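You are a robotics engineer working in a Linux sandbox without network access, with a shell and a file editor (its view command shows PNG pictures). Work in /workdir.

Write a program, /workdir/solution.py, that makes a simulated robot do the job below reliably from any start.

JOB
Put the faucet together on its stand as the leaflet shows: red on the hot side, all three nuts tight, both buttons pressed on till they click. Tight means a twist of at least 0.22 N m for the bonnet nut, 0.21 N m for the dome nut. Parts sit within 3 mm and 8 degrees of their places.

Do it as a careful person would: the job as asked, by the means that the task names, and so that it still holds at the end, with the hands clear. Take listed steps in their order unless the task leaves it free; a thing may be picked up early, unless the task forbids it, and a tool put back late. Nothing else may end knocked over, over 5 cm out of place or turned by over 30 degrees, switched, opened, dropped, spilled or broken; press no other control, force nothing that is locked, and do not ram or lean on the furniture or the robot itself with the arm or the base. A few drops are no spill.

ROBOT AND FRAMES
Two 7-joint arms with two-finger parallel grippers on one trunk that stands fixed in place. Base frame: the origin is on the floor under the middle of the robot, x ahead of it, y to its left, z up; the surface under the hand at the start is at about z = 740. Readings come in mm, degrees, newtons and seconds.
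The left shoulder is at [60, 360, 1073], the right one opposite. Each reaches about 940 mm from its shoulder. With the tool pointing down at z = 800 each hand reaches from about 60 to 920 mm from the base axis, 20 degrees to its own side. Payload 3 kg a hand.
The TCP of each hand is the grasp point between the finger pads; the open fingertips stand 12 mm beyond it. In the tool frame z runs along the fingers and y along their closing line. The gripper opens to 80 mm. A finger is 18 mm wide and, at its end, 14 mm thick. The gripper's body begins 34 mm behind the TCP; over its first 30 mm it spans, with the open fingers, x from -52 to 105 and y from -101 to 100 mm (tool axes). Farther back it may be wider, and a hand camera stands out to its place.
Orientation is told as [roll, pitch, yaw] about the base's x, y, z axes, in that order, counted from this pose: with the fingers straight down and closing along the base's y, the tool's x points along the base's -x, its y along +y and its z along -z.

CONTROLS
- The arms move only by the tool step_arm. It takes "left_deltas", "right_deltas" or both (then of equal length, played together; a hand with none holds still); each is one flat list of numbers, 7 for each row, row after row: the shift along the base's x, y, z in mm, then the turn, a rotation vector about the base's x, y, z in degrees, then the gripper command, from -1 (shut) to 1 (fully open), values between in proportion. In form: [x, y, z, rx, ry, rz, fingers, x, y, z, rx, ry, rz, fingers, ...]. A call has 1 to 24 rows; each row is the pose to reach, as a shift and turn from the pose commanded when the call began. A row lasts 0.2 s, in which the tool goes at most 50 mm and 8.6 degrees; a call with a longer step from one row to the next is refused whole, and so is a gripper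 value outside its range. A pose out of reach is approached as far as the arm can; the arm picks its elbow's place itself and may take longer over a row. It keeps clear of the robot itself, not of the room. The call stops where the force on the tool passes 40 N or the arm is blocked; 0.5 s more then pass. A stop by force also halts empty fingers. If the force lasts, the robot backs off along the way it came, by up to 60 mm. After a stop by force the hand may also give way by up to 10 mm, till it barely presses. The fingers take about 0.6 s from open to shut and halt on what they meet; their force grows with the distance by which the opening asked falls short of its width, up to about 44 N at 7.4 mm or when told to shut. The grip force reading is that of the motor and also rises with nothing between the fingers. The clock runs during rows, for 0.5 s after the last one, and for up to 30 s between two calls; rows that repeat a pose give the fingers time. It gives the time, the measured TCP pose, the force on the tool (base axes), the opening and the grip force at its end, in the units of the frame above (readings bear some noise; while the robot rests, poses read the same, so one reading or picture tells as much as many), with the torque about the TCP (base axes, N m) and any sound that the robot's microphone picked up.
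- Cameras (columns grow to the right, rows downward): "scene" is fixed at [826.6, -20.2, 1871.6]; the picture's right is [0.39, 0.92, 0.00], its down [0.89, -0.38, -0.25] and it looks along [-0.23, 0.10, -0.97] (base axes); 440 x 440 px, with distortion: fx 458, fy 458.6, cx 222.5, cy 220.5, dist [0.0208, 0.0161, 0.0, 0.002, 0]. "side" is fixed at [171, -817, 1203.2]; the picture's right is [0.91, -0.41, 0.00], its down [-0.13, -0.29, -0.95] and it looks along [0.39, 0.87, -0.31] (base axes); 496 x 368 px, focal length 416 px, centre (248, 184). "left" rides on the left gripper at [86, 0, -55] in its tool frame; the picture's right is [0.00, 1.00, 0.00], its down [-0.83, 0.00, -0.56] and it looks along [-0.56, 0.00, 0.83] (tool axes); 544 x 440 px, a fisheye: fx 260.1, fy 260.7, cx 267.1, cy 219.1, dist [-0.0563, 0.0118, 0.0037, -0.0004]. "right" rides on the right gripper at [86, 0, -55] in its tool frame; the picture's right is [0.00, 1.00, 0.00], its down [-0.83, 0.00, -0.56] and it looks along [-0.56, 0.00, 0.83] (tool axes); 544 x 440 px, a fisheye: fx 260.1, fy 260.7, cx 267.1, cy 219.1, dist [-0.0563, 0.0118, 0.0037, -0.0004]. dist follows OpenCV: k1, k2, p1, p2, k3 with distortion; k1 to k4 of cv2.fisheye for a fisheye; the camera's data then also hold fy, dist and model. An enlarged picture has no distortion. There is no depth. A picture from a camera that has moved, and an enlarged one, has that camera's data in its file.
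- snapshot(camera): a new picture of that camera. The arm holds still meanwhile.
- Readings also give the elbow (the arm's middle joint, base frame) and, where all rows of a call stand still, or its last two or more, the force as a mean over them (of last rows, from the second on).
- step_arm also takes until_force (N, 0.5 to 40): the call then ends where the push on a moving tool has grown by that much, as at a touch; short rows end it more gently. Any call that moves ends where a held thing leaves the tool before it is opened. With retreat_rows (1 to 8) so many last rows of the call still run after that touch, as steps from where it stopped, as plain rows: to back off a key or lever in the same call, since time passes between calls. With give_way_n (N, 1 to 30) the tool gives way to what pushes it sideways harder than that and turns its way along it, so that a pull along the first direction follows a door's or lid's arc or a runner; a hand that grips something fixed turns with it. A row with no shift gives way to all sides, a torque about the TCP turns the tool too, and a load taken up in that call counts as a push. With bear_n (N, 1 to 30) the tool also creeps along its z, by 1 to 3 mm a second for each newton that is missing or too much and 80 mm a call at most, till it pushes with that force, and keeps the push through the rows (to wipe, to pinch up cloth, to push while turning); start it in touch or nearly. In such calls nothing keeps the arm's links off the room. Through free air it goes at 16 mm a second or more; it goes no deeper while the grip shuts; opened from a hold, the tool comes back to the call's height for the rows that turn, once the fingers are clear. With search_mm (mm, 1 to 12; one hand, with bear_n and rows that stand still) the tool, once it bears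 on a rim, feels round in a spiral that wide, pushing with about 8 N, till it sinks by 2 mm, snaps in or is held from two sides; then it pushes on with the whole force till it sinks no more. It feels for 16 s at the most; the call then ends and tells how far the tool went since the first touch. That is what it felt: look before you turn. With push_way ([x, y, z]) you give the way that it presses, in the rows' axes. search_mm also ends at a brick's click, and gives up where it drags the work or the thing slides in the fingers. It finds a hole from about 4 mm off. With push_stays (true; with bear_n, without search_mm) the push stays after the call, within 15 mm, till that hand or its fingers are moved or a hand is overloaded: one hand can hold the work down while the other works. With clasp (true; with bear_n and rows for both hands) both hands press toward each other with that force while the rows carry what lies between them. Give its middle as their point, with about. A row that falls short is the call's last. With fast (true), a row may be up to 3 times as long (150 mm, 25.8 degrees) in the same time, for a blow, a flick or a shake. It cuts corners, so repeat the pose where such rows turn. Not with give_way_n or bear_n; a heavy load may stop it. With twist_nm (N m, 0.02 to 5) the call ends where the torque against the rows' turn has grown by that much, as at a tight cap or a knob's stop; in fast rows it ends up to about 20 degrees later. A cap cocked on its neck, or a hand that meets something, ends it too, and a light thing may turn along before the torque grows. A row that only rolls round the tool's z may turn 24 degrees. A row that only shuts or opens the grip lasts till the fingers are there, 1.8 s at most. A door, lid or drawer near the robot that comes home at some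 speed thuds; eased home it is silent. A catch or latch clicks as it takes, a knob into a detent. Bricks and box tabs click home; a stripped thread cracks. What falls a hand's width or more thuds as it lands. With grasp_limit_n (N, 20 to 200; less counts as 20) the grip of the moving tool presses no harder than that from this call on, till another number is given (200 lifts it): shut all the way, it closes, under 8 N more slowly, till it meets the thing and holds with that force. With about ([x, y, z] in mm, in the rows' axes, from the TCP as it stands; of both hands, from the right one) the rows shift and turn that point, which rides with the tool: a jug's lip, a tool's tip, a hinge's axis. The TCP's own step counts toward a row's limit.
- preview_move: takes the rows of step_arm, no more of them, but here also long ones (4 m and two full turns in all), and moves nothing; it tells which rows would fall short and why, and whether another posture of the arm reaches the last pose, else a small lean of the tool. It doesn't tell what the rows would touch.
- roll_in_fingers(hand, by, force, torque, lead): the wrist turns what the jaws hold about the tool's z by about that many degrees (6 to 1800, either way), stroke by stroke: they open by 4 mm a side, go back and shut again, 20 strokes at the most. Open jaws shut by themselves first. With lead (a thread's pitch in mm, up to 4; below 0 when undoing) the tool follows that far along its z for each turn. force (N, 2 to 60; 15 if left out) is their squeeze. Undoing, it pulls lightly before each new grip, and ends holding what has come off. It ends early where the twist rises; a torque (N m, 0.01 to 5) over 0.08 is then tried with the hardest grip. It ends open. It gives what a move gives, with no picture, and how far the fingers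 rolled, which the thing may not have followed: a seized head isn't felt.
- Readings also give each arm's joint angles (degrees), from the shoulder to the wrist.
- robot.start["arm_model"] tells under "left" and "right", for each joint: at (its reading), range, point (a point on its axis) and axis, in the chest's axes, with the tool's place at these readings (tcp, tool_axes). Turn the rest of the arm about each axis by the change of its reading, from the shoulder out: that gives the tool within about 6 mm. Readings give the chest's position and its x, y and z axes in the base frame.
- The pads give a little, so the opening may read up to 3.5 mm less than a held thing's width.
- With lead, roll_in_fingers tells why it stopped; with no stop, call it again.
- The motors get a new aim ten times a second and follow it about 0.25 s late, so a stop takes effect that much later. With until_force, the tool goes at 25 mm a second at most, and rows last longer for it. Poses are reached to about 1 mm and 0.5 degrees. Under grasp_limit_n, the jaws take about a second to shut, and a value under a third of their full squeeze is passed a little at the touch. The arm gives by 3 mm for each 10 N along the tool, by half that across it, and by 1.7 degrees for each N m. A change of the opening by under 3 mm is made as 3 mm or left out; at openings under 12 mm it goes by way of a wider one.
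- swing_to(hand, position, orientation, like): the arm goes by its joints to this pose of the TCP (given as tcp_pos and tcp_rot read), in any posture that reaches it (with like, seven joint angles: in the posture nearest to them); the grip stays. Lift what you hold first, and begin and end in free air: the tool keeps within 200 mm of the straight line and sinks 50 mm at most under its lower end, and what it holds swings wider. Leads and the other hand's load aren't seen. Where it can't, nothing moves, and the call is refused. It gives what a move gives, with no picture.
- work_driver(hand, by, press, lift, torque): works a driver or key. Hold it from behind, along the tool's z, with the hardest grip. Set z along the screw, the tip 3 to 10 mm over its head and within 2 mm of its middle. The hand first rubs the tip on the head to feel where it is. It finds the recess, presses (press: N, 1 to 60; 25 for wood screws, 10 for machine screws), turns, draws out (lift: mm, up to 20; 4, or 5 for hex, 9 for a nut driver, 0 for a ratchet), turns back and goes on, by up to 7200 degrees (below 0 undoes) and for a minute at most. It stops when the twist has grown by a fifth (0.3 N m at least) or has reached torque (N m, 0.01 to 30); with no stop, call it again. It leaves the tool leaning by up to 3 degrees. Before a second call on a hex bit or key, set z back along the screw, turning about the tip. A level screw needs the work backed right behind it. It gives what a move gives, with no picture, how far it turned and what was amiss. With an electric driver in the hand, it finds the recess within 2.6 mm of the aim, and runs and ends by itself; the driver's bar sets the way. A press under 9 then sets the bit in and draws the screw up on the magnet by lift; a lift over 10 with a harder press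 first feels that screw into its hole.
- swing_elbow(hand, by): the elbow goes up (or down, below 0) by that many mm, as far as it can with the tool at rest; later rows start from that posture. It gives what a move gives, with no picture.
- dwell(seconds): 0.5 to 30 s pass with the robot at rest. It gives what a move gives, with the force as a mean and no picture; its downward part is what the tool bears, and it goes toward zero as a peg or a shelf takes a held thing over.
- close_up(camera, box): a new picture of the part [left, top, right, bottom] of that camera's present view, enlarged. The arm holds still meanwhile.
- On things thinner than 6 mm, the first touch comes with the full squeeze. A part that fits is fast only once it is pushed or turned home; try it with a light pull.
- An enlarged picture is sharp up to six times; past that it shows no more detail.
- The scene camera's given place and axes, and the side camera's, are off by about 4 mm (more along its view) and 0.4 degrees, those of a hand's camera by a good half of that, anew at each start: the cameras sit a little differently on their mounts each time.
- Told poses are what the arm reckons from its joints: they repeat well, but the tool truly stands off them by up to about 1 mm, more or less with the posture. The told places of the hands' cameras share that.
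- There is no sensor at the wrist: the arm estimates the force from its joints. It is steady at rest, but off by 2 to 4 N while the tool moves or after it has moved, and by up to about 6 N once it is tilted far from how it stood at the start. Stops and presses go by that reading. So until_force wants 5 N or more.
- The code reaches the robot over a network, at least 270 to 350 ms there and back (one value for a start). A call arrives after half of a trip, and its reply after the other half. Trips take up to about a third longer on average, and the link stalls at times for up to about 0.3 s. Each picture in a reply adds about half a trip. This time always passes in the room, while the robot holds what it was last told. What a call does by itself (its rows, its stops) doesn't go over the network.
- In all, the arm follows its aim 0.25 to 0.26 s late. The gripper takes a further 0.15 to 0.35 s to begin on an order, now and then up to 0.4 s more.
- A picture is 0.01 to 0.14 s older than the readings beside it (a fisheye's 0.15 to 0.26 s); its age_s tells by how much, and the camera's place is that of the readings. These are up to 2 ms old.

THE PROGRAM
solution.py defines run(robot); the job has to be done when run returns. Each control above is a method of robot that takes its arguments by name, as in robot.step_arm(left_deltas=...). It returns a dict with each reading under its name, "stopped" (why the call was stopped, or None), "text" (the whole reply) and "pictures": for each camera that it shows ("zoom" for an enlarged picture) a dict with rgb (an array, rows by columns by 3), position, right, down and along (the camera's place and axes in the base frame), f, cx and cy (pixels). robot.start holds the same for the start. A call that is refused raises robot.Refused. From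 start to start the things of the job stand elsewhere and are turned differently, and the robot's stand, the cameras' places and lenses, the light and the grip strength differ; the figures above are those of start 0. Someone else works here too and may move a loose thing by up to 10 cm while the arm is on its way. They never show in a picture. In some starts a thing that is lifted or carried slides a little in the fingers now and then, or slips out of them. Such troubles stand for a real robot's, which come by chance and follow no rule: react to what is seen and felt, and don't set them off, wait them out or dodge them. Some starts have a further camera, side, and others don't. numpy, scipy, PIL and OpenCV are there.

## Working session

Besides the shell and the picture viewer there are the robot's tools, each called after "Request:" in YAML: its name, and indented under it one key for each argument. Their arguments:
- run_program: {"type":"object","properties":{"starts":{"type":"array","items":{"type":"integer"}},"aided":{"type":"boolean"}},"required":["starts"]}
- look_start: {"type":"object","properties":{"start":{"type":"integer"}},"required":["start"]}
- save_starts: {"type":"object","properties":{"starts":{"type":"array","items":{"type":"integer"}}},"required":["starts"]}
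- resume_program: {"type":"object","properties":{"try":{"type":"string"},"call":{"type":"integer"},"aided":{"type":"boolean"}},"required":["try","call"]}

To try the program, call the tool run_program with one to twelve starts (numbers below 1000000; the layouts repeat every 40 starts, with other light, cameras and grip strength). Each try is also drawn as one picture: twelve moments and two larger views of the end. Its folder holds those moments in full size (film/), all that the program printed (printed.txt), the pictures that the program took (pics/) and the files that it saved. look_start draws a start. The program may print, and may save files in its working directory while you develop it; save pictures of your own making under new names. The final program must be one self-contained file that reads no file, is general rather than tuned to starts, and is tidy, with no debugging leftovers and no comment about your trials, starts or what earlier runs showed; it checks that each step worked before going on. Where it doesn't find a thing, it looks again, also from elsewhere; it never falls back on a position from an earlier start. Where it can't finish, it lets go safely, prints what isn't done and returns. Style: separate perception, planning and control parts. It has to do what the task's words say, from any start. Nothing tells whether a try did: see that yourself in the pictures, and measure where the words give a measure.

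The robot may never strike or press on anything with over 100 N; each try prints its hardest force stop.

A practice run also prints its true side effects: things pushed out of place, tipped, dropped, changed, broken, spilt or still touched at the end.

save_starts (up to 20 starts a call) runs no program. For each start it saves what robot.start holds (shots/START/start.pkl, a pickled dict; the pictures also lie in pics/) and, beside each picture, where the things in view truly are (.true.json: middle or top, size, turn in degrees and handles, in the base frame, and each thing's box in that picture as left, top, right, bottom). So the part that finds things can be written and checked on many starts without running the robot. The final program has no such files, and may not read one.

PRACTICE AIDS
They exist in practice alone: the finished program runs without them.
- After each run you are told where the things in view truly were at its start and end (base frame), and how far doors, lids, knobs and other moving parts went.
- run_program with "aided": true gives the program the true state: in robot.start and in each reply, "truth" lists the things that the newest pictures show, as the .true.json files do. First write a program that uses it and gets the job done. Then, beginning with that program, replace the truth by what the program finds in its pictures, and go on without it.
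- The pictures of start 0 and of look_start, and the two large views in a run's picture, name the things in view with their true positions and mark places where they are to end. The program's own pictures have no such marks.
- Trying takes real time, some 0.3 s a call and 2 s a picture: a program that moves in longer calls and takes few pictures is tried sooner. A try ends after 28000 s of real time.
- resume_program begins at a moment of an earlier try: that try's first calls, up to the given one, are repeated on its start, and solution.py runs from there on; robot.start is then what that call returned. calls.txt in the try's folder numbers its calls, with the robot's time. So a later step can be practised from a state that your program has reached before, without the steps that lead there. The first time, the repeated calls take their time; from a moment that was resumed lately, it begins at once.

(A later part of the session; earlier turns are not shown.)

```bash
cd /workdir/dev; cat p4_planning.py
```

```text
# ======================================================================== planning

TRAVEL_Z = 898.0        # the hand and its load pass over everything on the table at this height
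MOST_STRETCH, EASY_STRETCH = 717.0, 660.0       # from the shoulder to the wrist
LEAST_STRETCH, CRAMPED_STRETCH = 220.0, 330.0
MOST_TWIST, EASY_TWIST = 152.0, 110.0           # of the last joint, from the middle of its range
LEAST_FLEX, EASY_FLEX = 22.0, 40.0              # between the forearm and the tool
LIGHT_PUSH, FIRM_PUSH = 10.0, 34.0
QUARTER_TURN = 20.0     # the cost of leaving a part a quarter turn from upright
MAKESHIFT = 70.0        # the cost of letting go of a part so that it may tip over

# Where each part is gripped: the height of the TCP over the part's foot, and the part's width there.
GRIPS = {GASKET: (11.5, 55), PLATE: (14, 55), SEAT: (17, 20), BONNET: (18, 35), DOME: (14.5, 28), SLEEVE: (31, 45),
         HANDLE: (18, 40), ROD: (110, 14.6), SPOUT: (42, 30),
         **{shape: (48, 8) for shape in CARTRIDGES.values()}, **{shape: (14, 22) for shape in BUTTONS.values()}}


class Reach:
    """What an arm can reach with its elbow up."""
    UPPER_ARM, FOREARM, WRIST_LINK, HAND = 327.0, 393.0, 88.0, 207.0

    def __init__(self, start, side):
        model = start['arm_model'][side]
        self.shoulder = np.array(start['chest position']) + np.array(model['point'][0]) @ start['chest axes']
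        self.middle_twist = np.mean(model['range'][6]) * np.sign(np.dot(model['axis'][6], model['tool_axes'][2]) * -1)

    def bend(self, pose, swivel=0.0):
        """With the elbow swung so far aside: the wrist, the forearm's direction and that on to the tool's axis."""
        fingers = pose[:3, 2]
        wrist = flange = pose[:3, 3] - self.HAND * fingers
        for _ in range(3):
            stretch, way = np.linalg.norm(wrist - self.shoulder), unit(wrist - self.shoulder)
            cosine = (self.FOREARM ** 2 + stretch ** 2 - self.UPPER_ARM ** 2) / (2 * self.FOREARM * stretch)
            dip, aside = np.arccos(min(cosine, 1.0)) - np.radians(12), np.radians(swivel)
            down = unit(way * way[2] - Z)
            forearm = way * np.cos(dip) + (down * np.cos(aside) + np.cross(way, down) * np.sin(aside)) * np.sin(dip)
            link = unit(forearm - (forearm @ fingers) * fingers)
            wrist = flange - self.WRIST_LINK * link
        return wrist, forearm, link

    def posture(self, pose):
        """The stretch, the twist and the flex with which the arm holds the tool in a pose."""
        wrist, forearm, link = self.bend(pose)
        twist = np.degrees(np.arctan2(np.cross(link, pose[:3, 0]) @ pose[:3, 2], -link @ pose[:3, 0]))
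        flex = np.degrees(np.arccos(forearm @ pose[:3, 2])) * (link[:2] @ (wrist - self.shoulder)[:2] > 0)
        return np.linalg.norm(wrist - self.shoulder), wrap(twist - self.middle_twist), flex

    def limbs(self, pose):
        """The room that the wrist and the forearm may take, wherever the arm puts its elbow."""
        solids = []
        for swivel in (-32, 0, 32):
            wrist, forearm, link = self.bend(pose, swivel)
            hinge = np.cross(link, pose[:3, 2])
            solids += [Cylinder(wrist - 45 * hinge, wrist + 40 * hinge, 50),
                       Cylinder(wrist + 40 * hinge, wrist + 130 * hinge, 56),
                       Cylinder(wrist, wrist - 300 * forearm, 52),
                       Cylinder(wrist + 80 * hinge, wrist + 40 * hinge - 170 * forearm, 45),
                       Cylinder(wrist, wrist + (self.WRIST_LINK + 45) * link, 52)]
        return solids

    def cost(self, pose, room=0.0):
        """How awkward a pose is; infinite if it is out of reach or leaves less room than asked to twist."""
        stretch, twist, flex = self.posture(pose)
        twist = abs(twist) + room
        if not LEAST_STRETCH < stretch < MOST_STRETCH or twist > MOST_TWIST or flex < LEAST_FLEX:
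            return np.inf
        return (stretch / 600 + 3 * ramp(stretch, EASY_STRETCH, MOST_STRETCH)
                + 2 * ramp(stretch, CRAMPED_STRETCH, LEAST_STRETCH) + 2 * ramp(flex, EASY_FLEX, LEAST_FLEX)
                + twist / 200 + 2 * ramp(twist, EASY_TWIST, MOST_TWIST))

    def route(self, start, goal, step=45.0):
        """Poses along the straight line to a goal that turn the way round which the last joint allows."""
        first, last = start[:3, :3], goal[:3, :3]
        swing = rotvec_of(turn_between(first[:, 2], last[:, 2]))
        roll = rotvec_of(last @ (turn(swing) @ first).T) @ -last[:, 2]
        unrolled = self.posture(frame(goal[:3, 3], turn(swing) @ first))[1]
        drift = wrap(unrolled - self.posture(start)[1])
        wanted = self.posture(goal)[1] - self.posture(start)[1] - drift
        roll += 360 * round((wanted - roll) / 360) * (abs(roll) > 25)
        shift = goal[:3, 3] - start[:3, 3]
        count = int(np.ceil(max(1, np.linalg.norm(shift) / step, np.hypot(np.linalg.norm(swing), roll) / 8)))
        return [frame(start[:3, 3] + share * shift, turn(share * swing) @ first @ turn(-Z * share * roll))
                for share in np.arange(1, count + 1) / count]


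@dataclass(eq=False)
class Grasp:
    pose: np.ndarray        # of the tool, in the part's frame
    width: float
    cost: float = 0.0
    play: float = 12.0      # how much wider than the part the fingers open

    @property
    def opening(self):
        return self.width + self.play


def tool_pose(position, yaw=0.0, lean=0.0):
    """The tool pointing down, then leaning about its closing line (above 0: the camera rises)."""
    return frame(position, turn(Z * yaw) @ turn(Y * lean) @ TOOL_DOWN)


def plain_grasps(shape, spacing=15.0):
    """The grasps with which a part can be put in its place."""
    height, width = GRIPS[shape]
    if shape in (GASKET, PLATE):        # at the middle: held to one side, they wedge on the post
        return [Grasp(tool_pose((3.5, 0, height), yaw), width) for yaw in (90, -90)]
    if shape is SPOUT:                  # leaning away from the hand that holds the tube
        return [Grasp(tool_pose(Z * height, 180, -10), width)]
    return [Grasp(tool_pose(Z * height, yaw), width) for yaw in np.arange(0, 360, spacing)]


def tube_grasp(spout, index=3, share=0.63, way=1, roll=0):
    """From above on a lying spout's tube; with way 1 the camera is on the outlet's side."""
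    up, tube = Y * np.sign(spout.pose[2, 1]), SPOUT.solids[index]
    axes = np.stack([way * tube.axis, np.cross(-up, way * tube.axis), -up], 1)
    middle = frame(tube.start + share * (tube.end - tube.start), axes @ turn(X * roll))
    return Grasp(middle @ frame(Z * -4), 2 * tube.radius, abs(roll) / 10 + (index == 4))


def righting_grasps(shape):
    """From above on a part that has fallen over, with the closing line across its axis."""
    part = shape.part
    width = GRIPS[part][1]
    if shape.round:
        middle = frame(Z * min(part.height / 2, part.height - 8.5), turn(X * 180))
        return [Grasp(middle @ tool_pose(Z * 6, yaw), width) for yaw in range(0, 360, 15)]
    spots = [(11, 20), (40, 8)] if part in CARTRIDGES.values() else [(107 if part is ROD else part.height / 2, width)]
    return [Grasp(frame(Z * z, turn(X * -90)) @ tool_pose(Z * 6, yaw), width) for z, width in spots for yaw in (90, -90)]


def upright_grasps(thing):
    """All grasps from straight above with which a part can be taken from where it lies."""
    if thing.shape is SPOUT:
        up = np.sign(thing.pose[2, 1])
        return [tube_grasp(thing, *spot, way, roll) for spot in ((2, 0.45), (2, 0.8), (3, 0.5), (4, 0.5))
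                for way in (1, -1) for roll in (0, 15, -15)] + \
               [Grasp(frame((0, 4 * up, 24.5), np.stack([way * up * X, way * Z, -up * Y], 1)), 49, 1.0) for way in (1, -1)]
    if thing.shape in (GASKET, PLATE):      # across the strip, or over one end with a finger in the big hole
        height, width = GRIPS[thing.shape]
        return [Grasp(tool_pose((3.5, y, height), yaw), width, abs(y) / 40)
                for y in (-60, -48, -24, 0, 24, 48, 60) for yaw in (90, -90)] + \
               [Grasp(tool_pose((0, y, height + 1), yaw), 20.5, 3.0, 8.5) for y in (72.5, -72.5) for yaw in (0, 180)]
    return righting_grasps(thing.shape) if thing.shape.tumbled_from else plain_grasps(thing.shape, 7.5)


def leaned(grasp, lean, corner):
    """The grasp, leaning about its closing line, and holding so many mm toward the pads' lower corners."""
    pad = frame((np.sign(lean) * corner, 0, max(6, 5 + abs(lean) / 12 + corner / 4)))
    return replace(grasp, pose=grasp.pose @ frame(Z * 6, turn(Y * lean)) @ inverse(pad),
                   cost=grasp.cost + abs(lean) / 10 + 2 * (corner > 2))


def off_the_table(thing, grasp):
    """The grasp, drawn back as far as the hand needs to stay off the table; none if that is too far."""
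    rise = max(0.0, TABLE_Z + 1 - lowest_point(thing.pose @ grasp.pose, grasp.opening))
    if rise < (3.5 if thing.shape.part.round else 6):
        return replace(grasp, pose=shifted(grasp.pose, thing.pose[2, :3] * rise))
    return None


def carrying_grasps(thing):
    """All grasps with which a part can be taken from where it lies, leaning ones too."""
    leans = [(0, 0)] + [(way * angle, 2 * (angle > 30)) for angle in range(12, 53, 4) for way in (1, -1)]
    leans += [(way * angle, 5) for angle in (32, 36, 40) for way in (1, -1) if thing.shape.height > 15]
    grasps = [off_the_table(thing, leaned(grasp, *lean)) for grasp in upright_grasps(thing) for lean in leans]
    return [grasp for grasp in grasps if grasp]


def fetching_grasps(thing):
    """The grasps with which a part can be taken on its way to the faucet."""
    if thing.shape is ROD:
        return carrying_grasps(thing)
    if thing.shape.part is ROD:     # leaning back over its knob
        return [grasp for grasp in carrying_grasps(thing) if grasp.pose[2, 2] < -0.6]
    if thing.shape.tumbled_from:
        return []
    return [tube_grasp(thing)] if thing.shape is SPOUT else plain_grasps(thing.shape)


def shifting_grasps(thing):
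    """The grasps with which a part can be set down elsewhere; those that right a fallen one cost least."""
    if thing.shape is ROD:
        return []
    if not thing.shape.tumbled_from:
        return carrying_grasps(thing)
    return [replace(grasp, cost=grasp.cost + cheapest(ways_to_rest(thing.shape, grasp))[0])
            for grasp in carrying_grasps(thing)]


def next_grasps(shape, rest):
    """If a part is let go on its side in a pose over the origin: how it then lies, and the grasps that right it."""
    for thing in at_rest(Thing(shape, shifted(rest, Z * TABLE_Z))):
        if thing.shape in ON_ITS_SIDE.values():
            grasps = [grasp for grasp in fetching_grasps(thing) or shifting_grasps(thing) if grasp.cost < QUARTER_TURN]
            return Thing(thing.shape, shifted(thing.pose, -Z * TABLE_Z)), grasps
    return None, []


class Obstacles:
    """The things around a place, as points, also lowered: what comes from above has to pass them."""
    DROPS = (0, 12, 25, 50, 80, 120)

    def __init__(self, things, place, span=260):
        self.things, self.points, self.owners = things, np.zeros((0, 3)), np.zeros(0, int)
        for index, thing in enumerate(things):
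            skin = thing.skin[np.linalg.norm(thing.skin[:, :2] - place[:2], axis=1) < span]
            if len(skin):
                points = np.vstack([skin - Z * drop for drop in self.DROPS])
                points = points[points[:, 2] > TABLE_Z]
                points = points[np.unique(np.rint(points / 3) @ [1, 1e3, 1e6], return_index=True)[1]]
                self.points = np.vstack([self.points, points])
                self.owners = np.append(self.owners, np.full(len(points), index))

    def clearance(self, body, above=-np.inf):
        """How near a body comes to the points above a height (30 at most), and to which thing."""
        local = carry(inverse(body.pose), self.points)
        best, owner = 30.0, None
        for solid in body.shape.solids:
            low, high = solid.bounds
            near = np.all((local > low - best) & (local < high + best), 1) & (self.points[:, 2] > above)
            if near.any():
                distances = solid.distance(local[near])
                if distances.min() < best:
                    best, owner = distances.min(), self.things[self.owners[near][distances.argmin()]]
        return best, owner

    @cached_property
    def tall(self):
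        points = np.vstack([thing.skin for thing in self.things] + [np.zeros((0, 3))])
        return points[points[:, 2] > TABLE_Z + 25]

    def meet(self, solids):
        """Whether the table or something tall, near or far, touches one of the solids."""
        for solid in solids:
            low, high = solid.bounds
            near = self.tall[np.all((self.tall > low - 2) & (self.tall < high + 2), 1)]
            if low[2] < TABLE_Z + 15 or np.any(solid.distance(near) < 2):
                return True
        return False

    def hide(self, tool, point):
        """Whether something stands between the hand's camera and a point."""
        ray = point + np.linspace(0.1, 1, 25)[:, None] * (carry(tool, (86, 0, -55)) - point)
        return any(thing.distance(ray).min() < 0 for thing in self.things)


def crowding(clearance):
    return np.inf if clearance < 1.5 else 4 * ramp(-clearance, -12, -1.5) ** 2


def corners_of(solids):
    return np.vstack([np.stack(np.meshgrid(*np.transpose(solid.bounds)), -1).reshape(-1, 3) for solid in solids])


FINGER_CORNERS, PALM_CORNERS = corners_of(gripper(0).solids[:3]), corners_of(PALM[:-1])


def lowest_point(pose, opening):
    """The height of the fingertips, or of the hand's body with 4 mm to spare."""
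    fingers = np.vstack([(FINGER_CORNERS + Y * opening / 2) * (1, way, 1) for way in (1, -1)])
    return pose[2, 3] + min((fingers @ pose[2, :3]).min(), (PALM_CORNERS @ pose[2, :3]).min() - 4)


def rate_grasps(reach, thing, grasps, obstacles, enough=6):
    """The best of the grasps that are free and in reach, with their whole costs; also the things in the way."""
    costs = [grasp.cost + max(reach.cost(thing.pose @ grasp.pose),
                              reach.cost(at_height(thing.pose @ grasp.pose, TRAVEL_Z + 30))) for grasp in grasps]
    rated, blockers = [], []
    for index in np.argsort(costs):
        if costs[index] == np.inf or (len(rated) >= enough and costs[index] > rated[enough - 1].cost):
            break
        grasp = grasps[index]
        tool = thing.pose @ grasp.pose
        for play in (12, 5) if grasp.play == 12 else [grasp.play]:
            clearance, blocker = obstacles.clearance(Thing(gripper(grasp.width + play), tool))
            if clearance > 4:
                break
        if crowding(clearance) == np.inf:
            blockers.append(blocker)
        elif lowest_point(tool, grasp.width + play) > TABLE_Z - 1 and not obstacles.meet(reach.limbs(tool)):
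            cost = costs[index] + crowding(clearance) + (play < 12) + 2 * obstacles.hide(tool, tool[:3, 3] - Z * 5)
            rated = sorted([*rated, Grasp(grasp.pose, grasp.width, cost, play)], key=lambda other: other.cost)
    return rated, blockers


def tool_cost(reach, tool, opening, obstacles, room=0.0):
    """How awkward it is to come down to a pose, and to twist by room degrees either way there."""
    cost = max(reach.cost(tool, room), reach.cost(shifted(tool, Z * 100), room))
    if cost == np.inf or lowest_point(tool, opening) < TABLE_Z - 1 or obstacles.meet(reach.limbs(tool)):
        return np.inf
    hands = [Thing(gripper(opening), shifted(tool, Z) @ frame(rotation=turn(Z * twist))) for twist in {-room, 0, room}]
    return cost + crowding(min(obstacles.clearance(hand)[0] for hand in hands) + 1.5)


def ways_to_rest(shape, grasp):
    """(cost, pose) in which a part can be let go over the table's origin with the hand clear of it, the best first.

    A part may be let go a little high or tilted. Failing all else, it is let go with the tool upright.
    """
    part, closing = shape.part, grasp.pose[:3, 1]
    rests = [(0, rest[:3, :3]) for rest in part.rests if part is not ROD]
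    if part.round:
        rests += [(QUARTER_TURN, turn(X * 90) @ turn(Z * (way - heading(closing)))) for way in (0, 180)]
    if part in EITHER_WAY_UP or part in UPSIDE_DOWN:
        rests.append((2 * QUARTER_TURN * (part in UPSIDE_DOWN), turn(X * 180)))
    tilts = [(abs(tilt) / 3, turn(closing * tilt)) for tilt in ((0, 5, -5, 10, -10, 14, -14) if part.round else (0,))]
    choices = [(cost + more, rest @ tilt) for cost, rest in rests for more, tilt in tilts]
    ways = []
    for cost, rotation in [*choices, (MAKESHIFT, TOOL_DOWN @ grasp.pose[:3, :3].T)]:
        if rotation[2] @ grasp.pose[:3, 2] < -0.4:
            pose = centred(shape, frame(-Z * (part.skin @ rotation[2]).min(), rotation))
            rise = max(0.0, -lowest_point(pose @ grasp.pose, grasp.opening))
            if rise < 6:
                ways.append((cost + rise / 2, shifted(pose, Z * rise)))
    return sorted(ways, key=lambda way: way[0])


def travel_height(tool, load=None):
    """The height of the TCP at which the hand, turned like this, and its load pass over everything."""
    lowest = lowest_point(tool, 40)
    if load is not None:
        lowest = min(lowest, carry(tool, load.skin)[:, 2].min())
    return TRAVEL_Z + tool[2, 3] - lowest


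@dataclass(eq=False)
class Step:
    """A step of the leaflet. Heights are over the deck."""
    title: str
    shape: Shape
    place: tuple            # of the part's foot, in the stand's frame
    entry: float            # from this height down, its foot may touch the stand
    caught: float           # below this height, it has found its way in
    release: float          # the hand takes it down to this height, or as far as it goes
    top: float              # the height of the face that is pressed once it is home
    straddle: float = 0.0   # the opening of the fingers that press it
    force: float = LIGHT_PUSH
    screwed: bool = False
    clicks: bool = False

    @property
    def part(self):
        return Thing(self.shape, frame(self.place))


def both_sides(title, shapes, foot, *numbers, **more):
    return [Step(f'{title} on the {side} side', shape, (0, y, foot), *numbers, **more)
            for side, y, shape in zip(('hot', 'cold'), (VALVE_Y, -VALVE_Y), shapes)]


STEPS = [
    Step('the gasket', GASKET, (0, 0, 0), 75, 72, 28.7, 3, 21, FIRM_PUSH),
    Step('the deck plate', PLATE, (0, 0, 3), 75, 28.8, 27, 13, 21),
    *both_sides('the valve seat', [SEAT] * 2, 4, 30, 28, 25, VALVE_TOP),
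    *both_sides('the cartridge', CARTRIDGES.values(), 14, 30, 28.5, 12, 73, force=FIRM_PUSH),
    *both_sides('the bonnet nut', [BONNET] * 2, 21.5, 73, 29, 24, 37.5, 14, screwed=True),
    Step('the spout', SPOUT, (0, 0, 13.5), 75, 16.5, 11.5, 63, 14),
    Step('the dome nut', DOME, (0, 0, 63), 75, 74, 70, 81, screwed=True),
    *both_sides('the trim sleeve', [SLEEVE] * 2, 13, 73, 17, 11, 43, 14),
    *both_sides('the handle', [HANDLE] * 2, 43, 73, 47, 41, 67, 14),
    *both_sides('the button', BUTTONS.values(), 68, 73, 72, 66.5, 79, force=FIRM_PUSH, clicks=True),
    Step('the lift rod', ROD, (ROD_X, 0, -12), 32, -8, -14, 104),
]


@dataclass(eq=False)
class Errand:
    """A hand takes a part with a grasp."""
    cost: float
    side: str
    thing: Thing
    grasp: Grasp


def cheapest(options):
    """Of (cost, ...) entries the one that costs least; an infinite cost if there is none."""
    return min(options, key=lambda option: option[0], default=(np.inf, None))


def opposite(side):
    return 'right' if side == 'left' else 'left'


class Planner:
    """Chooses hands, grasps and poses from what is known of the scene."""

    def __init__(self, scene, reaches):
        self.scene, self.reaches = scene, reaches
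        self.failures = []      # the tool's poses in which grasps have gone wrong

    def obstacles(self, side, place, without=None, more=()):
        return Obstacles([*self.scene.things(side, without), *more], place)

    def grasps(self, side, thing, grasps, more=()):
        for tool in self.failures:
            grasps = [replace(grasp, cost=grasp.cost + 5 * alike(thing.pose @ grasp.pose, tool, 15, 25))
                      for grasp in grasps]
        return rate_grasps(self.reaches[side], thing, grasps, self.obstacles(side, thing.position, thing, more))

    def goal(self, side, step, grasp, thing=None):
        """(cost, pose) in which a hand best brings a part to its place."""
        stand = self.scene.stand[side]
        goals = [stand @ frame((*step.place[:2], max(step.release, step.place[2]) + 2))]
        if step.shape.round:
            own = heading(-grasp.pose[:3, 0])
            goals = [goals[0] @ frame(rotation=turn(Z * (yaw - own))) for yaw in range(0, 360, 30)]
        obstacles = Obstacles(self.scene.things(side, thing, STEPS.index(step)), goals[0][:3, 3])
        return cheapest([(tool_cost(self.reaches[side], goal @ grasp.pose, grasp.width + 7, obstacles, 45 * step.screwed)
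                          + 2 * obstacles.hide(goal @ grasp.pose, goal[:3, 3] + Z * step.shape.height), goal)
                         for goal in goals])

    def meeting(self, side, grasp):
        """(cost, pose) in which a hand that holds the spout's tube best offers the hub to the other hand."""
        outward, up = (1 if side == 'left' else -1), -np.sign(grasp.pose[1, 2])
        axes = np.stack([up * outward * X, up * unit((0, outward, 1)), unit((0, -outward, 1))], 1)
        poses = [frame((x, 0, 1010), turn(Z * yaw) @ axes) @ frame((40, 0, -40))
                 for x in (500, 560) for yaw in range(-30, 31, 15)]
        taking = plain_grasps(SPOUT)[0].pose
        return cheapest([(self.reaches[side].cost(pose @ grasp.pose) + self.reaches[opposite(side)].cost(pose @ taking),
                          pose) for pose in poses])

    def fetching(self, step):
        """The best errand that gets a step's part to its place, if there is one."""
        errands = []
        for thing in self.scene.lying(step.shape):
            for side in self.reaches:
                grasps = self.grasps(side, thing, fetching_grasps(thing))[0]
                for grasp in grasps[:1] if step.shape.round and step.shape is not ROD else grasps:
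                    if thing.shape is SPOUT:
                        rest = self.meeting(side, grasp)[0] + self.goal(opposite(side), step, plain_grasps(SPOUT)[0], thing)[0]
                    else:
                        rest = self.goal(side, step, grasp, thing)[0]
                    errands.append(Errand(grasp.cost + rest, side, thing, grasp))
        return min((errand for errand in errands if errand.cost < np.inf), key=lambda errand: errand.cost, default=None)

    def faucet(self, side, steps):
        """The parts that some steps put on the stand."""
        return [Thing(step.shape, self.scene.stand[side] @ step.part.pose) for step in steps]

    def free_spots(self, side, thing):
        """Places in front of the robot with room for a part and a hand, the best first."""
        others = [*self.scene.things(side, thing), *self.faucet(side, STEPS)]
        taken = cKDTree(np.vstack([other.skin[:, :2] for other in others]))
        spots = np.stack(np.meshgrid(np.arange(410, 680, 20), np.arange(-420, 421, 20), [TABLE_Z]), -1).reshape(-1, 3)
        room = taken.query(spots[:, :2])[0] - np.linalg.norm((thing.shape.skin - thing.shape.middle)[:, :2], axis=1).max()
        costs = np.abs(spots[:, 1]) / 200 + np.abs(spots[:, 0] - 450) / 200 - np.minimum(room, 70) / 25
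        useful = (room > 15) & (np.linalg.norm(spots - thing.middle, axis=1) > 60)
        chosen = []
        for spot in spots[useful][np.argsort(costs[useful])]:
            if all(np.linalg.norm(spot - other) > 45 for other in chosen):
                chosen.append(spot)
        return chosen[:20]

    def resting_place(self, side, thing, grasp):
        """(cost, pose) in which a hand best lets go of a part on the table, or of the rod in its holder."""
        holders = [other.pose for other in self.scene.furniture if other.shape is HOLDER]
        if thing.shape is ROD and holders:
            poses = [holders[0] @ frame(ROD_SOCKET, turn(Z * yaw)) for yaw in range(0, 360, 30)]
            return cheapest([(self.reaches[side].cost(pose @ grasp.pose), pose) for pose in poses])
        spots = self.free_spots(side, thing)
        yaws = range(-60, 61, 30) if thing.shape is SPOUT else range(0, 360, 30)
        for price, rest in ways_to_rest(thing.shape, grasp):
            fallen, sequels = next_grasps(thing.shape, rest)
            for spot in spots:
                obstacles = self.obstacles(side, spot, thing)
                options = []
                for place in [frame(spot, turn(Z * yaw)) for yaw in yaws]:
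                    cost = price + tool_cost(self.reaches[side], place @ rest @ grasp.pose, grasp.opening, obstacles)
                    if sequels and cost < np.inf:
                        then = Thing(fallen.shape, place @ fallen.pose)
                        cost += min([sequel.cost / 2 for reach in self.reaches.values()
                                     for sequel in rate_grasps(reach, then, sequels, obstacles, 1)[0]], default=np.inf)
                    options.append((cost, place @ rest))
                if cheapest(options)[0] < np.inf:
                    return cheapest(options)
        return np.inf, None

    def shifting(self, things, depth=2):
        """The best errand that moves one of the things to a free spot, or else one of those in their way."""
        errands, blockers = [], []
        for thing in things:
            for side in self.reaches:
                grasps, in_the_way = self.grasps(side, thing, shifting_grasps(thing))
                blockers += in_the_way
                for grasp in grasps:
                    cost = self.resting_place(side, thing, grasp)[0]
                    if cost < MAKESHIFT:
                        errands.append(Errand(grasp.cost + cost, side, thing, grasp))
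                        break
        blockers = [thing for thing in self.scene.loose if thing in blockers and thing.shape not in (ROD, GASKET)]
        if not errands and blockers and depth:
            return self.shifting(blockers, depth - 1)
        return min(errands, key=lambda errand: errand.cost, default=None)

    def shut_in(self):
        """The loose parts that no hand could fetch when their turn comes, with the faucet as it will then be."""
        order, things = [step.shape for step in STEPS], []
        for thing in self.scene.loose:
            index = order.index(thing.shape.part)
            later = [other for other in self.scene.loose
                     if other is not thing and order.index(other.shape.part) >= index]
            for side, reach in self.reaches.items():
                then = [Thing(STAND, self.scene.stand[side]), *self.faucet(side, STEPS[:index]), *self.scene.furniture]
                if rate_grasps(reach, thing, fetching_grasps(thing), Obstacles(then + later, thing.position), 1)[0]:
                    break
            else:
                things.append(thing)
        return things

    def way_out(self, side, thing):
        """The least level shift that takes a lying part out from under the deck's edge."""
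        stand = self.scene.stand[side]
        skin, (low, high) = carry(inverse(stand), thing.skin), STAND.solids[0].bounds
        skin = skin[skin[:, 2] < low[2]]
        shifts = [length * way for length in range(0, 60, 3) for way in (X, -X, Y, -Y)]
        return next((stand[:3, :3] @ shift for shift in shifts
                     if not np.all((skin + shift > low - 2.5)[:, :2] & (skin + shift < high + 2.5)[:, :2], 1).any()), 0 * X)

    def screwing(self, step):
        """(cost, side, pose) in which a hand best holds a nut that is home, in the middle of a stroke."""
        grasp = plain_grasps(step.shape)[0]
        goals = {side: self.goal(side, step, grasp) for side in self.reaches}
        return cheapest([(cost, side, at_height(goal, self.scene.stand[side][2, 3] + step.place[2]) @ grasp.pose)
                         for side, (cost, goal) in goals.items()])

    def pressing(self, step):
        """(cost, side, pose) in which a hand's fingertips best press on a part that is home."""
        options = []
        for side, reach in self.reaches.items():
            spot = self.scene.stand[side] @ frame((*step.place[:2], step.top))
            if step.shape in (GASKET, PLATE):       # leaning, so that the hand's body clears the post
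                tools = [spot @ tool_pose(0 * Z, yaw, 45) @ frame((9, 0, -FINGERTIP)) for yaw in (180, 165, 195, 0, 15, -15)]
                obstacles = Obstacles(self.scene.furniture + self.scene.loose, spot[:3, 3])
            else:
                tools = [spot @ tool_pose(Z * FINGERTIP, yaw) for yaw in range(0, 360, 30)]
                obstacles = Obstacles([thing for thing in self.scene.things(side)
                                       if thing.shape is STAND and step.place[1] or apart(thing.pose, spot) > 10], spot[:3, 3])
            options += [(tool_cost(reach, tool, step.straddle, obstacles) + index / 100, side, tool)
                        for index, tool in enumerate(tools)]
        return cheapest(options)
```

```bash
cd /workdir/dev; cat p3_perception.py
```

```text
# ====================================================================== perception

LEAN_MARGIN = 0.04, 0.12
EDGE_CONTRAST = 1.6     # grey levels a pixel: weaker slopes are grain


class Camera:
    """What has been learned about a hand's camera."""

    def __init__(self):
        self.mount = frame()                        # its true place in the frame that it is told to have
        self.table_colour = np.full(3, 128.0)


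def pose_of_picture(picture):
    return frame(picture['position'], np.stack([picture[key] for key in ('right', 'down', 'along')], 1))


class View:
    """An enlarged picture (so without distortion), with the hand that took it."""

    def __init__(self, picture, camera, hand=None):
        self.rgb = picture['rgb'].astype(np.float32)
        self.told = pose_of_picture(picture)
        self.focal, self.centre = picture['f'], np.array([picture['cx'], picture['cy']])
        self.camera, self.hand = camera, hand
        self.size = np.array(self.rgb.shape[1::-1])

    @property
    def pose(self):
        return self.told @ self.camera.mount

    @property
    def eye(self):
        return self.pose[:3, 3]

    @cached_property
    def smooth(self):
        return cv2.GaussianBlur(self.rgb, (0, 0), 0.9)

    @cached_property
    def slopes(self):
        soft = cv2.GaussianBlur(self.rgb, (0, 0), 1.5)
        return [cv2.Sobel(soft, -1, dx, 1 - dx, scale=1 / 8) for dx in (1, 0)]

    @cached_property
    def colours(self):
        """How much each pixel is of each colour, judged against the green table."""
        r, g, b = np.log((cv2.GaussianBlur(self.rgb, (0, 0), 1.2) + 8) / (self.camera.table_colour + 8)).T
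        warm, cool, light = (r - g).T, (b - g).T, np.maximum(np.maximum(r, g), b).T
        red = ramp(warm + 0.8 * np.minimum(cool, 0), 0.3, 0.55)
        blue = ramp(cool - warm, 0.25, 0.5)
        brass = ramp(-cool, 0.17, 0.33) * (1 - red)
        black = ramp(-light, 0.7, 1.0) * (1 - brass) * (1 - red) * (1 - blue)
        plain = np.clip(1 - red - blue - brass - black, 0, 1)
        grey = ramp(warm + 0.3 * cool, 0.0, 0.13) * plain
        maps = dict(red=red, blue=blue, brass=brass, black=black,
                    pale=np.maximum(grey, ramp(light, 0.15, 0.5) * plain),
                    white=grey * ramp(light, -0.1, 0.15), dark=grey * ramp(-light, 0.05, 0.25) + black,
                    green=plain - grey)
        return {name: np.ascontiguousarray(value, np.float32) for name, value in maps.items()}

    def project(self, points):
        """The pixels of points of the base frame, and the size of a pixel there."""
        local = carry(inverse(self.pose), points)
        depth = np.maximum(local[..., 2:], 1e-3)
        return self.centre + self.focal * local[..., :2] / depth, depth[..., 0] / self.focal

    def margin(self, pixels):
        return np.minimum(pixels, self.size - 1 - pixels).min(-1)

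    def shows(self, point, margin=10):
        return self.margin(self.project(point)[0]) > margin

    def hidden(self, points, screens, owner=None):
        """Which of the points lie behind one of the screens, the thing that they belong to, or the hand."""
        steps = np.geomspace(0.8, 130, 36)[None, :, None]
        rays = points[:, None] + steps * unit(self.eye - points)[:, None]
        blocked = np.zeros(len(points), bool)
        for thing in screens:
            blocked |= (thing.distance(rays) < 0.05 * steps[..., 0] - 0.5).any(1)
        if owner is not None:
            blocked |= (owner.distance(rays) < -0.25).any(1)
        if self.hand is not None:
            lengths = np.minimum(np.arange(50, 140, 2.5), np.linalg.norm(points - self.eye, axis=1)[:, None] - 0.8)
            local = carry(inverse(self.hand.pose), self.eye + lengths[..., None] * unit(points - self.eye)[:, None])
            blocked |= np.min([solid.distance(local) for solid in self.hand.shape.solids[:7]], axis=(0, 2)) < 0.5
        return blocked


def sample(image, pixels):
    pixels = np.clip(pixels, -1e4, 1e4).astype(np.float32)
    return cv2.remap(image, pixels[..., 0], pixels[..., 1], cv2.INTER_LINEAR, borderMode=cv2.BORDER_REPLICATE)


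class Trace:
    """The visible edges of a thing, as they should lie in one view."""

    def __init__(self, view, thing, screens=()):
        self.view = view
        points, tangents = thing.shape.outline(carry(inverse(thing.pose), view.eye))
        seen = view.margin(view.project(carry(thing.pose, points))[0]) > 4
        seen[seen] = ~view.hidden(carry(thing.pose, points[seen]), screens, thing)
        self.own, self.tangents = points[seen], tangents[seen]
        self.place(thing.pose)

    def place(self, pose):
        self.points = carry(pose, self.own)
        self.pixels, self.scale = self.view.project(self.points)
        self.along = unit(self.view.project(self.points + 0.1 * self.tangents @ pose[:3, :3].T)[0] - self.pixels)
        self.normals = np.stack([-self.along[:, 1], self.along[:, 0]], 1)
        # How far each edge moves across itself in the picture (in mm at its depth) as its point moves.
        camera = self.view.pose[:3, :3]
        slant = np.sum(self.normals * (self.pixels - self.view.centre), 1) / self.view.focal
        self.pull = np.column_stack([self.normals, -slant]) @ camera.T

    def measure(self, reach):
        """How far (mm) across each edge the picture's own edge lies, and whether there is one."""
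        span = max(2.0, reach / np.median(self.scale))
        steps = np.arange(-np.ceil(span) - 1.5, np.ceil(span) + 1.6, 0.5)
        across = self.pixels[:, None] + self.normals[:, None] * steps[None, :, None]
        profile = sum(sample(self.view.smooth, across + k * self.along[:, None]) for k in (-2, -1, 0, 1, 2)) / 5
        slope = np.linalg.norm(profile[:, 2:] - profile[:, :-2], axis=2) / np.sqrt(3)
        before, middle, after = slope[:, :-2], slope[:, 1:-1], slope[:, 2:]
        steps = steps[2:-2]
        peaks = np.sqrt(middle) * (middle >= np.maximum(before, after)) * np.exp(-0.5 * (steps / span) ** 2)
        pick = np.arange(len(peaks)), peaks.argmax(1)
        bend = np.minimum(before[pick] - 2 * middle[pick] + after[pick], -1e-6)
        offset = steps[pick[1]] + 0.25 * (before[pick] - after[pick]) / bend
        return offset * self.scale, (peaks[pick] > 0) & (middle[pick] > EDGE_CONTRAST)

    def agreement(self):
        """For each point, how well an edge of the picture lies on it: 0 to 1."""
        offset, found = self.measure(0.8)
        return found * np.exp(-0.5 * (offset / np.maximum(0.35, 0.6 * self.scale)) ** 2)

    def support(self, shifts):
        """The summed strength of the picture's edges under the trace, for each shift of the thing."""
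        pixels = self.view.project(self.points + shifts[:, None])[0]
        slope = sum(sample(image, pixels) * self.normals[:, k, None] for k, image in enumerate(self.view.slopes))
        return np.tanh(np.linalg.norm(slope, axis=2) / 8).sum(1)


def traces_of(thing, views, screens=()):
    return [trace for trace in (Trace(view, thing, screens) for view in views) if len(trace.own) >= 8]


def small_move(change):
    return frame(change[:3], turn(change[3:]))


def levers(pull, arms, axes):
    return np.hstack([pull @ axes, np.radians(np.cross(arms, pull)) @ axes])


def fit(thing, views, slack, screens=(), reach=2.5, pivot=None, camera=None):
    """The thing moved till its edges lie on the pictures' edges; its score tells how well they do.

    slack is how far it may plausibly be off: three shifts and three turns in the pivot's frame.
    Given a camera (the one that took the views), its mount is fitted along with the thing.
    """
    slack = np.maximum(np.concatenate([slack, [2.5, 2.5, 2.5, 0.3, 0.3, 0.3] if camera else []]), 1e-3)
    change, result = np.zeros(len(slack)), Thing(thing.shape, thing.pose)
    pivot = frame(thing.position) if pivot is None else pivot
    traces = traces_of(result, views, screens)
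    for round_, now in enumerate(np.geomspace(reach, 0.5, 8)):
        if round_ == 4:
            traces = traces_of(result, views, screens)
        if not traces:
            return result
        rows, misses, weights, tolerances = [], [], [], []
        for trace in traces:
            offset, found = trace.measure(now)
            row = levers(trace.pull, trace.points - pivot[:3, 3], pivot[:3, :3])
            if camera:
                row = np.hstack([row, -levers(trace.pull, trace.points - trace.view.eye, trace.view.pose[:3, :3])])
            rows.append(row)
            misses.append(offset)
            weights.append(found * min(1.0, 30 / len(offset)) / (0.06 + 0.3 * trace.scale) ** 2)
            tolerances.append(np.maximum(now / 3, 0.4 * trace.scale))
        rows, misses, weights, tolerances = map(np.concatenate, (rows, misses, weights, tolerances))
        step = np.zeros(len(slack))
        for _ in range(6):
            trust = weights / (1 + ((misses - rows @ step) / tolerances) ** 2)
            step = np.linalg.solve(rows.T @ (rows * trust[:, None]) + np.diag(slack ** -2.0),
                                   rows.T @ (trust * misses) - change / slack ** 2)
        change += step
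        result.pose = pivot @ small_move(change[:6]) @ inverse(pivot) @ thing.pose
        if camera:
            camera.mount = small_move(change[6:])
        for trace in traces:
            trace.place(result.pose)
    agreement = np.concatenate([trace.agreement() for trace in traces])
    result.score = agreement.sum() / max(len(agreement), 30)
    return result


def confirms(view, thing, screens=()):
    """The share of a thing's edges that a view bears out; 1 if it shows too few of them to tell."""
    trace = Trace(view, thing, screens)
    return trace.agreement().mean() if len(trace.own) >= 25 else 1.0


def slide_onto_edges(thing, views, shifts, screens=()):
    """The thing at that one of the shifts where the most edges lie under its own."""
    traces = traces_of(thing, views, screens)
    if not traces:
        return Thing(thing.shape, thing.pose)
    support = sum(trace.support(shifts) for trace in traces) / max(30, sum(len(trace.own) for trace in traces))
    return Thing(thing.shape, shifted(thing.pose, shifts[support.argmax()]), support.max())


def grid(first, second, span, spacing):
    """Shifts that fill a square along two directions."""
    ticks = np.arange(-span, span + 1e-6, spacing)
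    return (ticks[:, None, None] * first + ticks[None, :, None] * second).reshape(-1, 3)


def paint_score(thing, views, screens=()):
    """How well the colours in the views suit the thing: about 1 at best."""
    total = 0.0
    for colour, weight, points in thing.shape.paint:
        points = carry(thing.pose, points[::len(points) // 80 + 1])
        values = []
        for view in views:
            pixels = view.project(points)[0]
            seen = (view.margin(pixels) > 1) & ~view.hidden(points, screens)
            values.append(sample(view.colours[colour], pixels[None])[0][seen])
        values = np.concatenate(values)
        total += weight * (values.mean() if len(values) else 0.0)
    return total


def centred(shape, pose):
    """The pose, shifted so that the shape's middle lies over the origin."""
    return shifted(pose, -carry(pose, shape.middle) * (X + Y))


class Mosaic:
    """The views' colours, laid out on level planes as if seen from straight above."""

    low, high, spacing = np.array([180.0, -760.0]), np.array([1060.0, 760.0]), 2.5

    def __init__(self, views):
        self.views = views
        ticks = [np.arange(a, b, self.spacing) for a, b in zip(self.low, self.high)]
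        self.cells = np.stack(np.meshgrid(*ticks, [0.0], indexing='ij'), -1)[:, :, 0]
        self.planes = {}

    def layer(self, colour, z):
        z = 8 * round(z / 8)
        if z not in self.planes:
            cells, looks = self.cells + Z * z, []
            for view in self.views:
                pixels = view.project(cells)[0].astype(np.float32)
                weight = ramp(view.margin(pixels), 0, 15) * unit(view.eye - cells)[..., 2] ** 10
                looks.append((view, pixels, weight.astype(np.float32)))
            self.planes[z] = looks
        looks = self.planes[z]
        return sum(sample(view.colours[colour], pixels) * weight for view, pixels, weight in looks) / \
            np.maximum(sum(weight for _, _, weight in looks), 1e-6)

    @cached_property
    def table(self):
        """The cells that lie well inside the table's edges."""
        green = cv2.morphologyEx((self.layer('green', TABLE_Z) > 0.4).astype(np.uint8), cv2.MORPH_OPEN, np.ones((9, 9)))
        if not green.any():
            return green == 0
        return cv2.erode(cv2.fillConvexPoly(green, cv2.convexHull(cv2.findNonZero(green)), 1), np.ones((21, 21))) > 0

    def candidates(self, shape, count, known=(), floor=TABLE_Z):
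        """The poses on a level floor, clear of known things, at which the colours suit the shape best."""
        best = np.full(self.cells.shape[:2], -np.inf)
        chosen, poses = np.zeros(best.shape, int), []
        height = carry(shape.rests[0], shape.middle)[2]
        layers = {colour: self.layer(colour, floor + height) for colour in {entry[0] for entry in shape.paint}}
        for rest in shape.rests:
            for yaw in [0] if shape.round else np.arange(0, shape.period, 5):
                pose = frame(rotation=turn(Z * yaw)) @ centred(shape, rest)
                score = sum(cv2.filter2D(layer, -1, self.kernel(shape, pose, colour), borderType=cv2.BORDER_CONSTANT)
                            for colour, layer in layers.items())
                chosen[score > best] = len(poses)
                best = np.maximum(best, score)
                poses.append(pose)
        best[~self.table] = -np.inf
        best -= 0.5 * self.footprints(known, floor)
        found = []
        for _ in range(count):
            cell = np.unravel_index(best.argmax(), best.shape)
            if best[cell] < 0.15:
                break
            found.append(Thing(shape, shifted(poses[chosen[cell]], self.cells[cell] + Z * floor), best[cell]))
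            best[np.linalg.norm(self.cells - self.cells[cell], axis=2) < min(shape.radius + 4, 30)] = -np.inf
        return found

    def footprints(self, things, floor):
        """The cells over which one of the things stands higher than a floor."""
        taken = np.zeros(self.cells.shape[:2], np.uint8)
        for thing in things:
            for solid in thing.shape.solids:
                skin = carry(thing.pose, solid.skin(thing.shape.spacing))
                cells = np.rint((skin[skin[:, 2] > floor + 1, :2] - self.low) / self.spacing).astype(np.int32)
                if len(cells):
                    cv2.fillConvexPoly(taken, cv2.convexHull(cells[:, ::-1].copy()), 1)
        return taken

    def kernel(self, shape, pose, colour):
        entries = [(weight, np.rint(carry(pose, points)[:, :2] / self.spacing).astype(int))
                   for name, weight, points in shape.paint if name == colour]
        half = np.max([np.abs(cells).max(0) for _, cells in entries], axis=0)
        kernel = np.zeros(2 * half + 1, np.float32)
        for weight, cells in entries:
            np.add.at(kernel, tuple((cells + half).T), weight / len(cells))
        return kernel


def facing(views, thing, count=3):
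    """Those of the views that show a thing best."""
    shown = [view for view in views if view.shows(thing.middle)]
    return sorted(shown, key=lambda view: np.linalg.norm(view.eye - thing.middle))[:count]


def about_middle(thing, rotation):
    middle = thing.middle
    return Thing(thing.shape, frame(middle) @ frame(rotation=rotation) @ frame(-middle) @ thing.pose)


def rested(thing):
    """A thing raised or lowered till it touches the table."""
    return Thing(thing.shape, shifted(thing.pose, Z * (TABLE_Z - thing.skin[:, 2].min())))


def laid(shape, place, yaw=0.0):
    """A shape lying on the table with its middle over a place."""
    return Thing(shape, frame((*place[:2], TABLE_Z), turn(Z * yaw)) @ centred(shape, shape.rests[0]))


def at_rest(thing):
    """How a thing will lie once it is let go on the table: a list of one, or of none if that can't be told."""
    part, tilt = thing.shape.part, tilt_of(thing.pose)
    if part.round:
        forms = (part, ON_ITS_SIDE[part], part if part in EITHER_WAY_UP else UPSIDE_DOWN.get(part))
        form = forms[round(tilt / 90)]
        known = form in looks_of(part) and abs(wrap(tilt, 90)) < 18
        return [laid(form, carry(thing.pose, form.middle * Z), heading(thing.pose[:, 2]) + 90)] if known else []
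    ups = [thing.pose[:3, :3] @ rest[2, :3] for rest in part.rests]
    return [rested(about_middle(thing, turn_between(up, Z))) for up in ups if up[2] > 0.95]


def variants(guess):
    """The turns and leans that the colours alone can't tell from a guess."""
    shape = guess.shape
    if shape.round:
        return [about_middle(guess, turn(Z * shape.period * k / 3)) for k in range(3 if shape.period else 1)]
    yaws = (0, -3, 3) if shape is SPOUT or shape.period < 360 else (0, -3, 3, 180, 177, 183)
    if shape.part.round and not shape.leans:
        yaws = range(0, 360, 12)
    things = [about_middle(guess, turn(Z * yaw)) for yaw in yaws]
    if shape is PLATE:
        leans = [X * a for a in (-8, 8)] + [Y * a for a in (-20, -10, 10, 20)]
        things += [rested(about_middle(thing, turn(thing.pose[:3, :3] @ lean))) for thing in things for lean in leans]
    if shape is SPOUT:
        things += [rested(about_middle(thing, turn(np.cross(thing.pose[:3, 0], Z) * a)))
                   for thing in things for a in (-9, 9)]
    return things


def refit(thing, views, screens=(), reach=2.5):
    """A lying thing fitted to the views; its score is the product of its edges' and its colours'.

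    A long one counts as lying flat unless it clearly leans: chrome looks thinner than it is, and so farther.
    """
    shape = thing.shape
    close = sum(np.linalg.norm(view.eye - thing.middle) < 250 for view in views)
    level = [4, 4, 1.0 * (close > 1 and shape is not SPOUT), 0, 0, 6 if shape.period else 0]
    fits = [fit(flat, views, level, screens, reach) for flat in (at_rest(thing) if shape.leans else [thing])]
    if shape.leans:
        leaning = fit(thing, views, [4, 4, 3, 5, 5, 6], screens, reach)
        if leaning.skin[:, 2].min() < TABLE_Z - 1.5:
            leaning = fit(rested(leaning), views, level, screens, reach)
        if not fits or leaning.score > fits[0].score + LEAN_MARGIN[shape is SPOUT]:
            fits = [leaning]
    if shape.paint:
        fits[0].score *= ramp(paint_score(fits[0], views, screens), 0.0, 0.45)
    return fits[0]


def settle(guesses, views, screens=(), spread=6):
    """The best fit that lies near one of the guesses."""
    slid = [slide_onto_edges(guess, views, grid(X, Y, spread, 1.2), screens) for guess in guesses]
    slid.sort(key=lambda thing: -thing.score)
    return max((refit(thing, views, screens) for thing in slid[:4]), key=lambda thing: thing.score)


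def relocate(thing, views, screens, doubtful):
    """A lying part fitted anew to close views; if it is doubtful, also as it would look had it fallen otherwise."""
    if thing.shape is ROD:
        return fit(thing, views, [1.5, 1.5, 0, 2, 2, 0], screens, reach=4)
    fits = [refit(thing, views, screens), settle(variants(thing), views, screens, 4)]
    fits += [settle(variants(laid(shape, thing.middle)), views, screens)
             for shape in looks_of(thing.shape.part) if doubtful and shape is not thing.shape]
    return max(fits, key=lambda other: other.score - 0.06 * (other.pose[:3, 2] @ thing.pose[:3, 2] < 0.8))


def refit_held(thing, tool, view, screens):
    """A held part fitted to a view: as it was gripped or slid straight down, unless it has clearly moved more."""
    slid = fit(thing, [view], [0.1, 0.5, 1.5, 0, 0, 0], screens, pivot=tool)
    moved = fit(slid, [view], [1.5, 0.3, 1.5, 0, 0, 0], screens, pivot=tool)
    turned = fit(moved, [view], [1.5, 0.3, 1.5, 0.5, 4, 0.5], screens, pivot=tool)
    if not thing.shape.part.round:
        return turned
    return max((slid, 0), (moved, 0.12), (turned, 0.27), key=lambda entry: entry[0].score - entry[1])[0]


def find_tip(rod, tool, view, screens):
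    """The held rod, turned about the fingers till its tip lies where the view shows its edges to end."""
    tip, past = (Trace(view, Thing(shape, rod.pose), screens) for shape in (ROD_TIP, PAST_ROD_TIP))
    if len(tip.own) < 18 or not len(past.own):
        return rod
    shifts = grid(np.cross(tool[:3, 1], rod.pose[:3, 2]), tool[:3, 1] / 3, 10, 0.33)
    support = tip.support(shifts) / len(tip.own) - 0.5 * past.support(shifts) / len(past.own)
    shift = shifts[np.argmax(support - 0.015 * np.linalg.norm(shifts, axis=1))]
    swing = turn_between(rod.position - tool[:3, 3], rod.position + shift - tool[:3, 3])
    return Thing(rod.shape, frame(tool[:3, 3], swing) @ frame(-tool[:3, 3]) @ rod.pose, rod.score)


def overlap(a, b):
    return max(np.mean(b.distance(a.skin) < -1), np.mean(a.distance(b.skin) < -1)) > 0.15


def recognise(wanted, mosaic, known, least=0.3, floor=TABLE_Z, tumbled=False):
    """The wanted parts (with their numbers) as far as the mosaic's views show them clear of known things."""
    fits = []
    for part, number in wanted.items():
        for shape in looks_of(part) if tumbled else [part] * (part is not ROD):
            for guess in mosaic.candidates(shape, number + 3, known, floor):
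                views = facing(mosaic.views, guess)
                if views:
                    fits.append(settle(variants(guess), views, known))
    found = []
    for thing in sorted(fits, key=lambda thing: -thing.score):
        part = thing.shape.part
        if thing.score > least and sum(other.shape.part is part for other in found) < wanted[part] \
                and not any(overlap(thing, other) for other in [*known, *found]):
            found.append(thing)
    return found


class Scene:
    """What is known to be on the table."""

    def __init__(self):
        self.stand = {}         # its pose as each hand sees it
        self.furniture = []     # the leaflet, the rack and the rod's holder
        self.loose = []         # the parts that lie about
        self.built = []         # the parts on the stand, in its frame
        self.upset = False      # whether a part has been lost, so that it or others may have fallen over

    def things(self, side, without=None, built=None):
        """All things but one, as a hand sees them, with all or so many of the parts on the stand."""
        stand = self.stand[side]
        faucet = [Thing(STAND, stand)] + [Thing(part.shape, stand @ part.pose) for part in self.built[:built]]
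        return [thing for thing in faucet + self.furniture + self.loose if thing is not without]

    def around(self, side, thing, span=150):
        """The other things that may hide one."""
        return [other for other in self.things(side, thing) if other.distance(thing.middle) < span]

    def lying(self, part):
        return [thing for thing in self.loose if thing.shape.part is part]

    def missing(self):
        """The parts whose places aren't known, with their numbers."""
        known = [thing.shape.part for thing in self.loose + self.built]
        return {shape: number - known.count(shape) for shape, number in LOOSE_PARTS.items()
                if number > known.count(shape)}

    def take_stock(self, side, mosaic):
        """Forget the parts that the mosaic's views don't bear out; find the furniture and the unknown parts."""
        self.upset = bool(self.loose or self.built)
        self.loose = [thing for thing in self.loose if thing.shape is ROD
                      or refit(thing, facing(mosaic.views, thing), self.around(side, thing)).score > 0.38]
        if GASKET in self.missing():
            self.loose += recognise({GASKET: 1}, mosaic, self.things(side), floor=TABLE_Z + RACK.height)
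        have = [thing.shape for thing in self.furniture]
        self.furniture += recognise({shape: 1 for shape in (LEAFLET, RACK, HOLDER) if shape not in have},
                                    mosaic, self.things(side))
        self.loose += recognise(self.missing(), mosaic, self.things(side), tumbled=self.upset)
        if ROD in self.missing():
            self.loose += [Thing(ROD, holder.pose @ frame(ROD_SOCKET)) for holder in self.furniture
                           if holder.shape is HOLDER]

    def review(self, side, view):
        """Forget the parts that a view shows to be gone, and look in it for the missing ones."""
        count = len(self.loose)
        for thing in [thing for thing in self.loose if thing.shape is not ROD]:
            others = self.around(side, thing)
            spots = carry(thing.pose, thing.shape.paint[0][2][::7])
            if view.shows(spots, 15).all() and view.hidden(spots, others).mean() < 0.2:
                if refit(thing, [view], others).score < 0.2 and settle([thing], [view], others).score < 0.25:
                    self.loose.remove(thing)
        if len(self.loose) < count:
            self.loose += recognise(self.missing(), Mosaic([view]), self.things(side), 0.45, tumbled=self.upset)
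```

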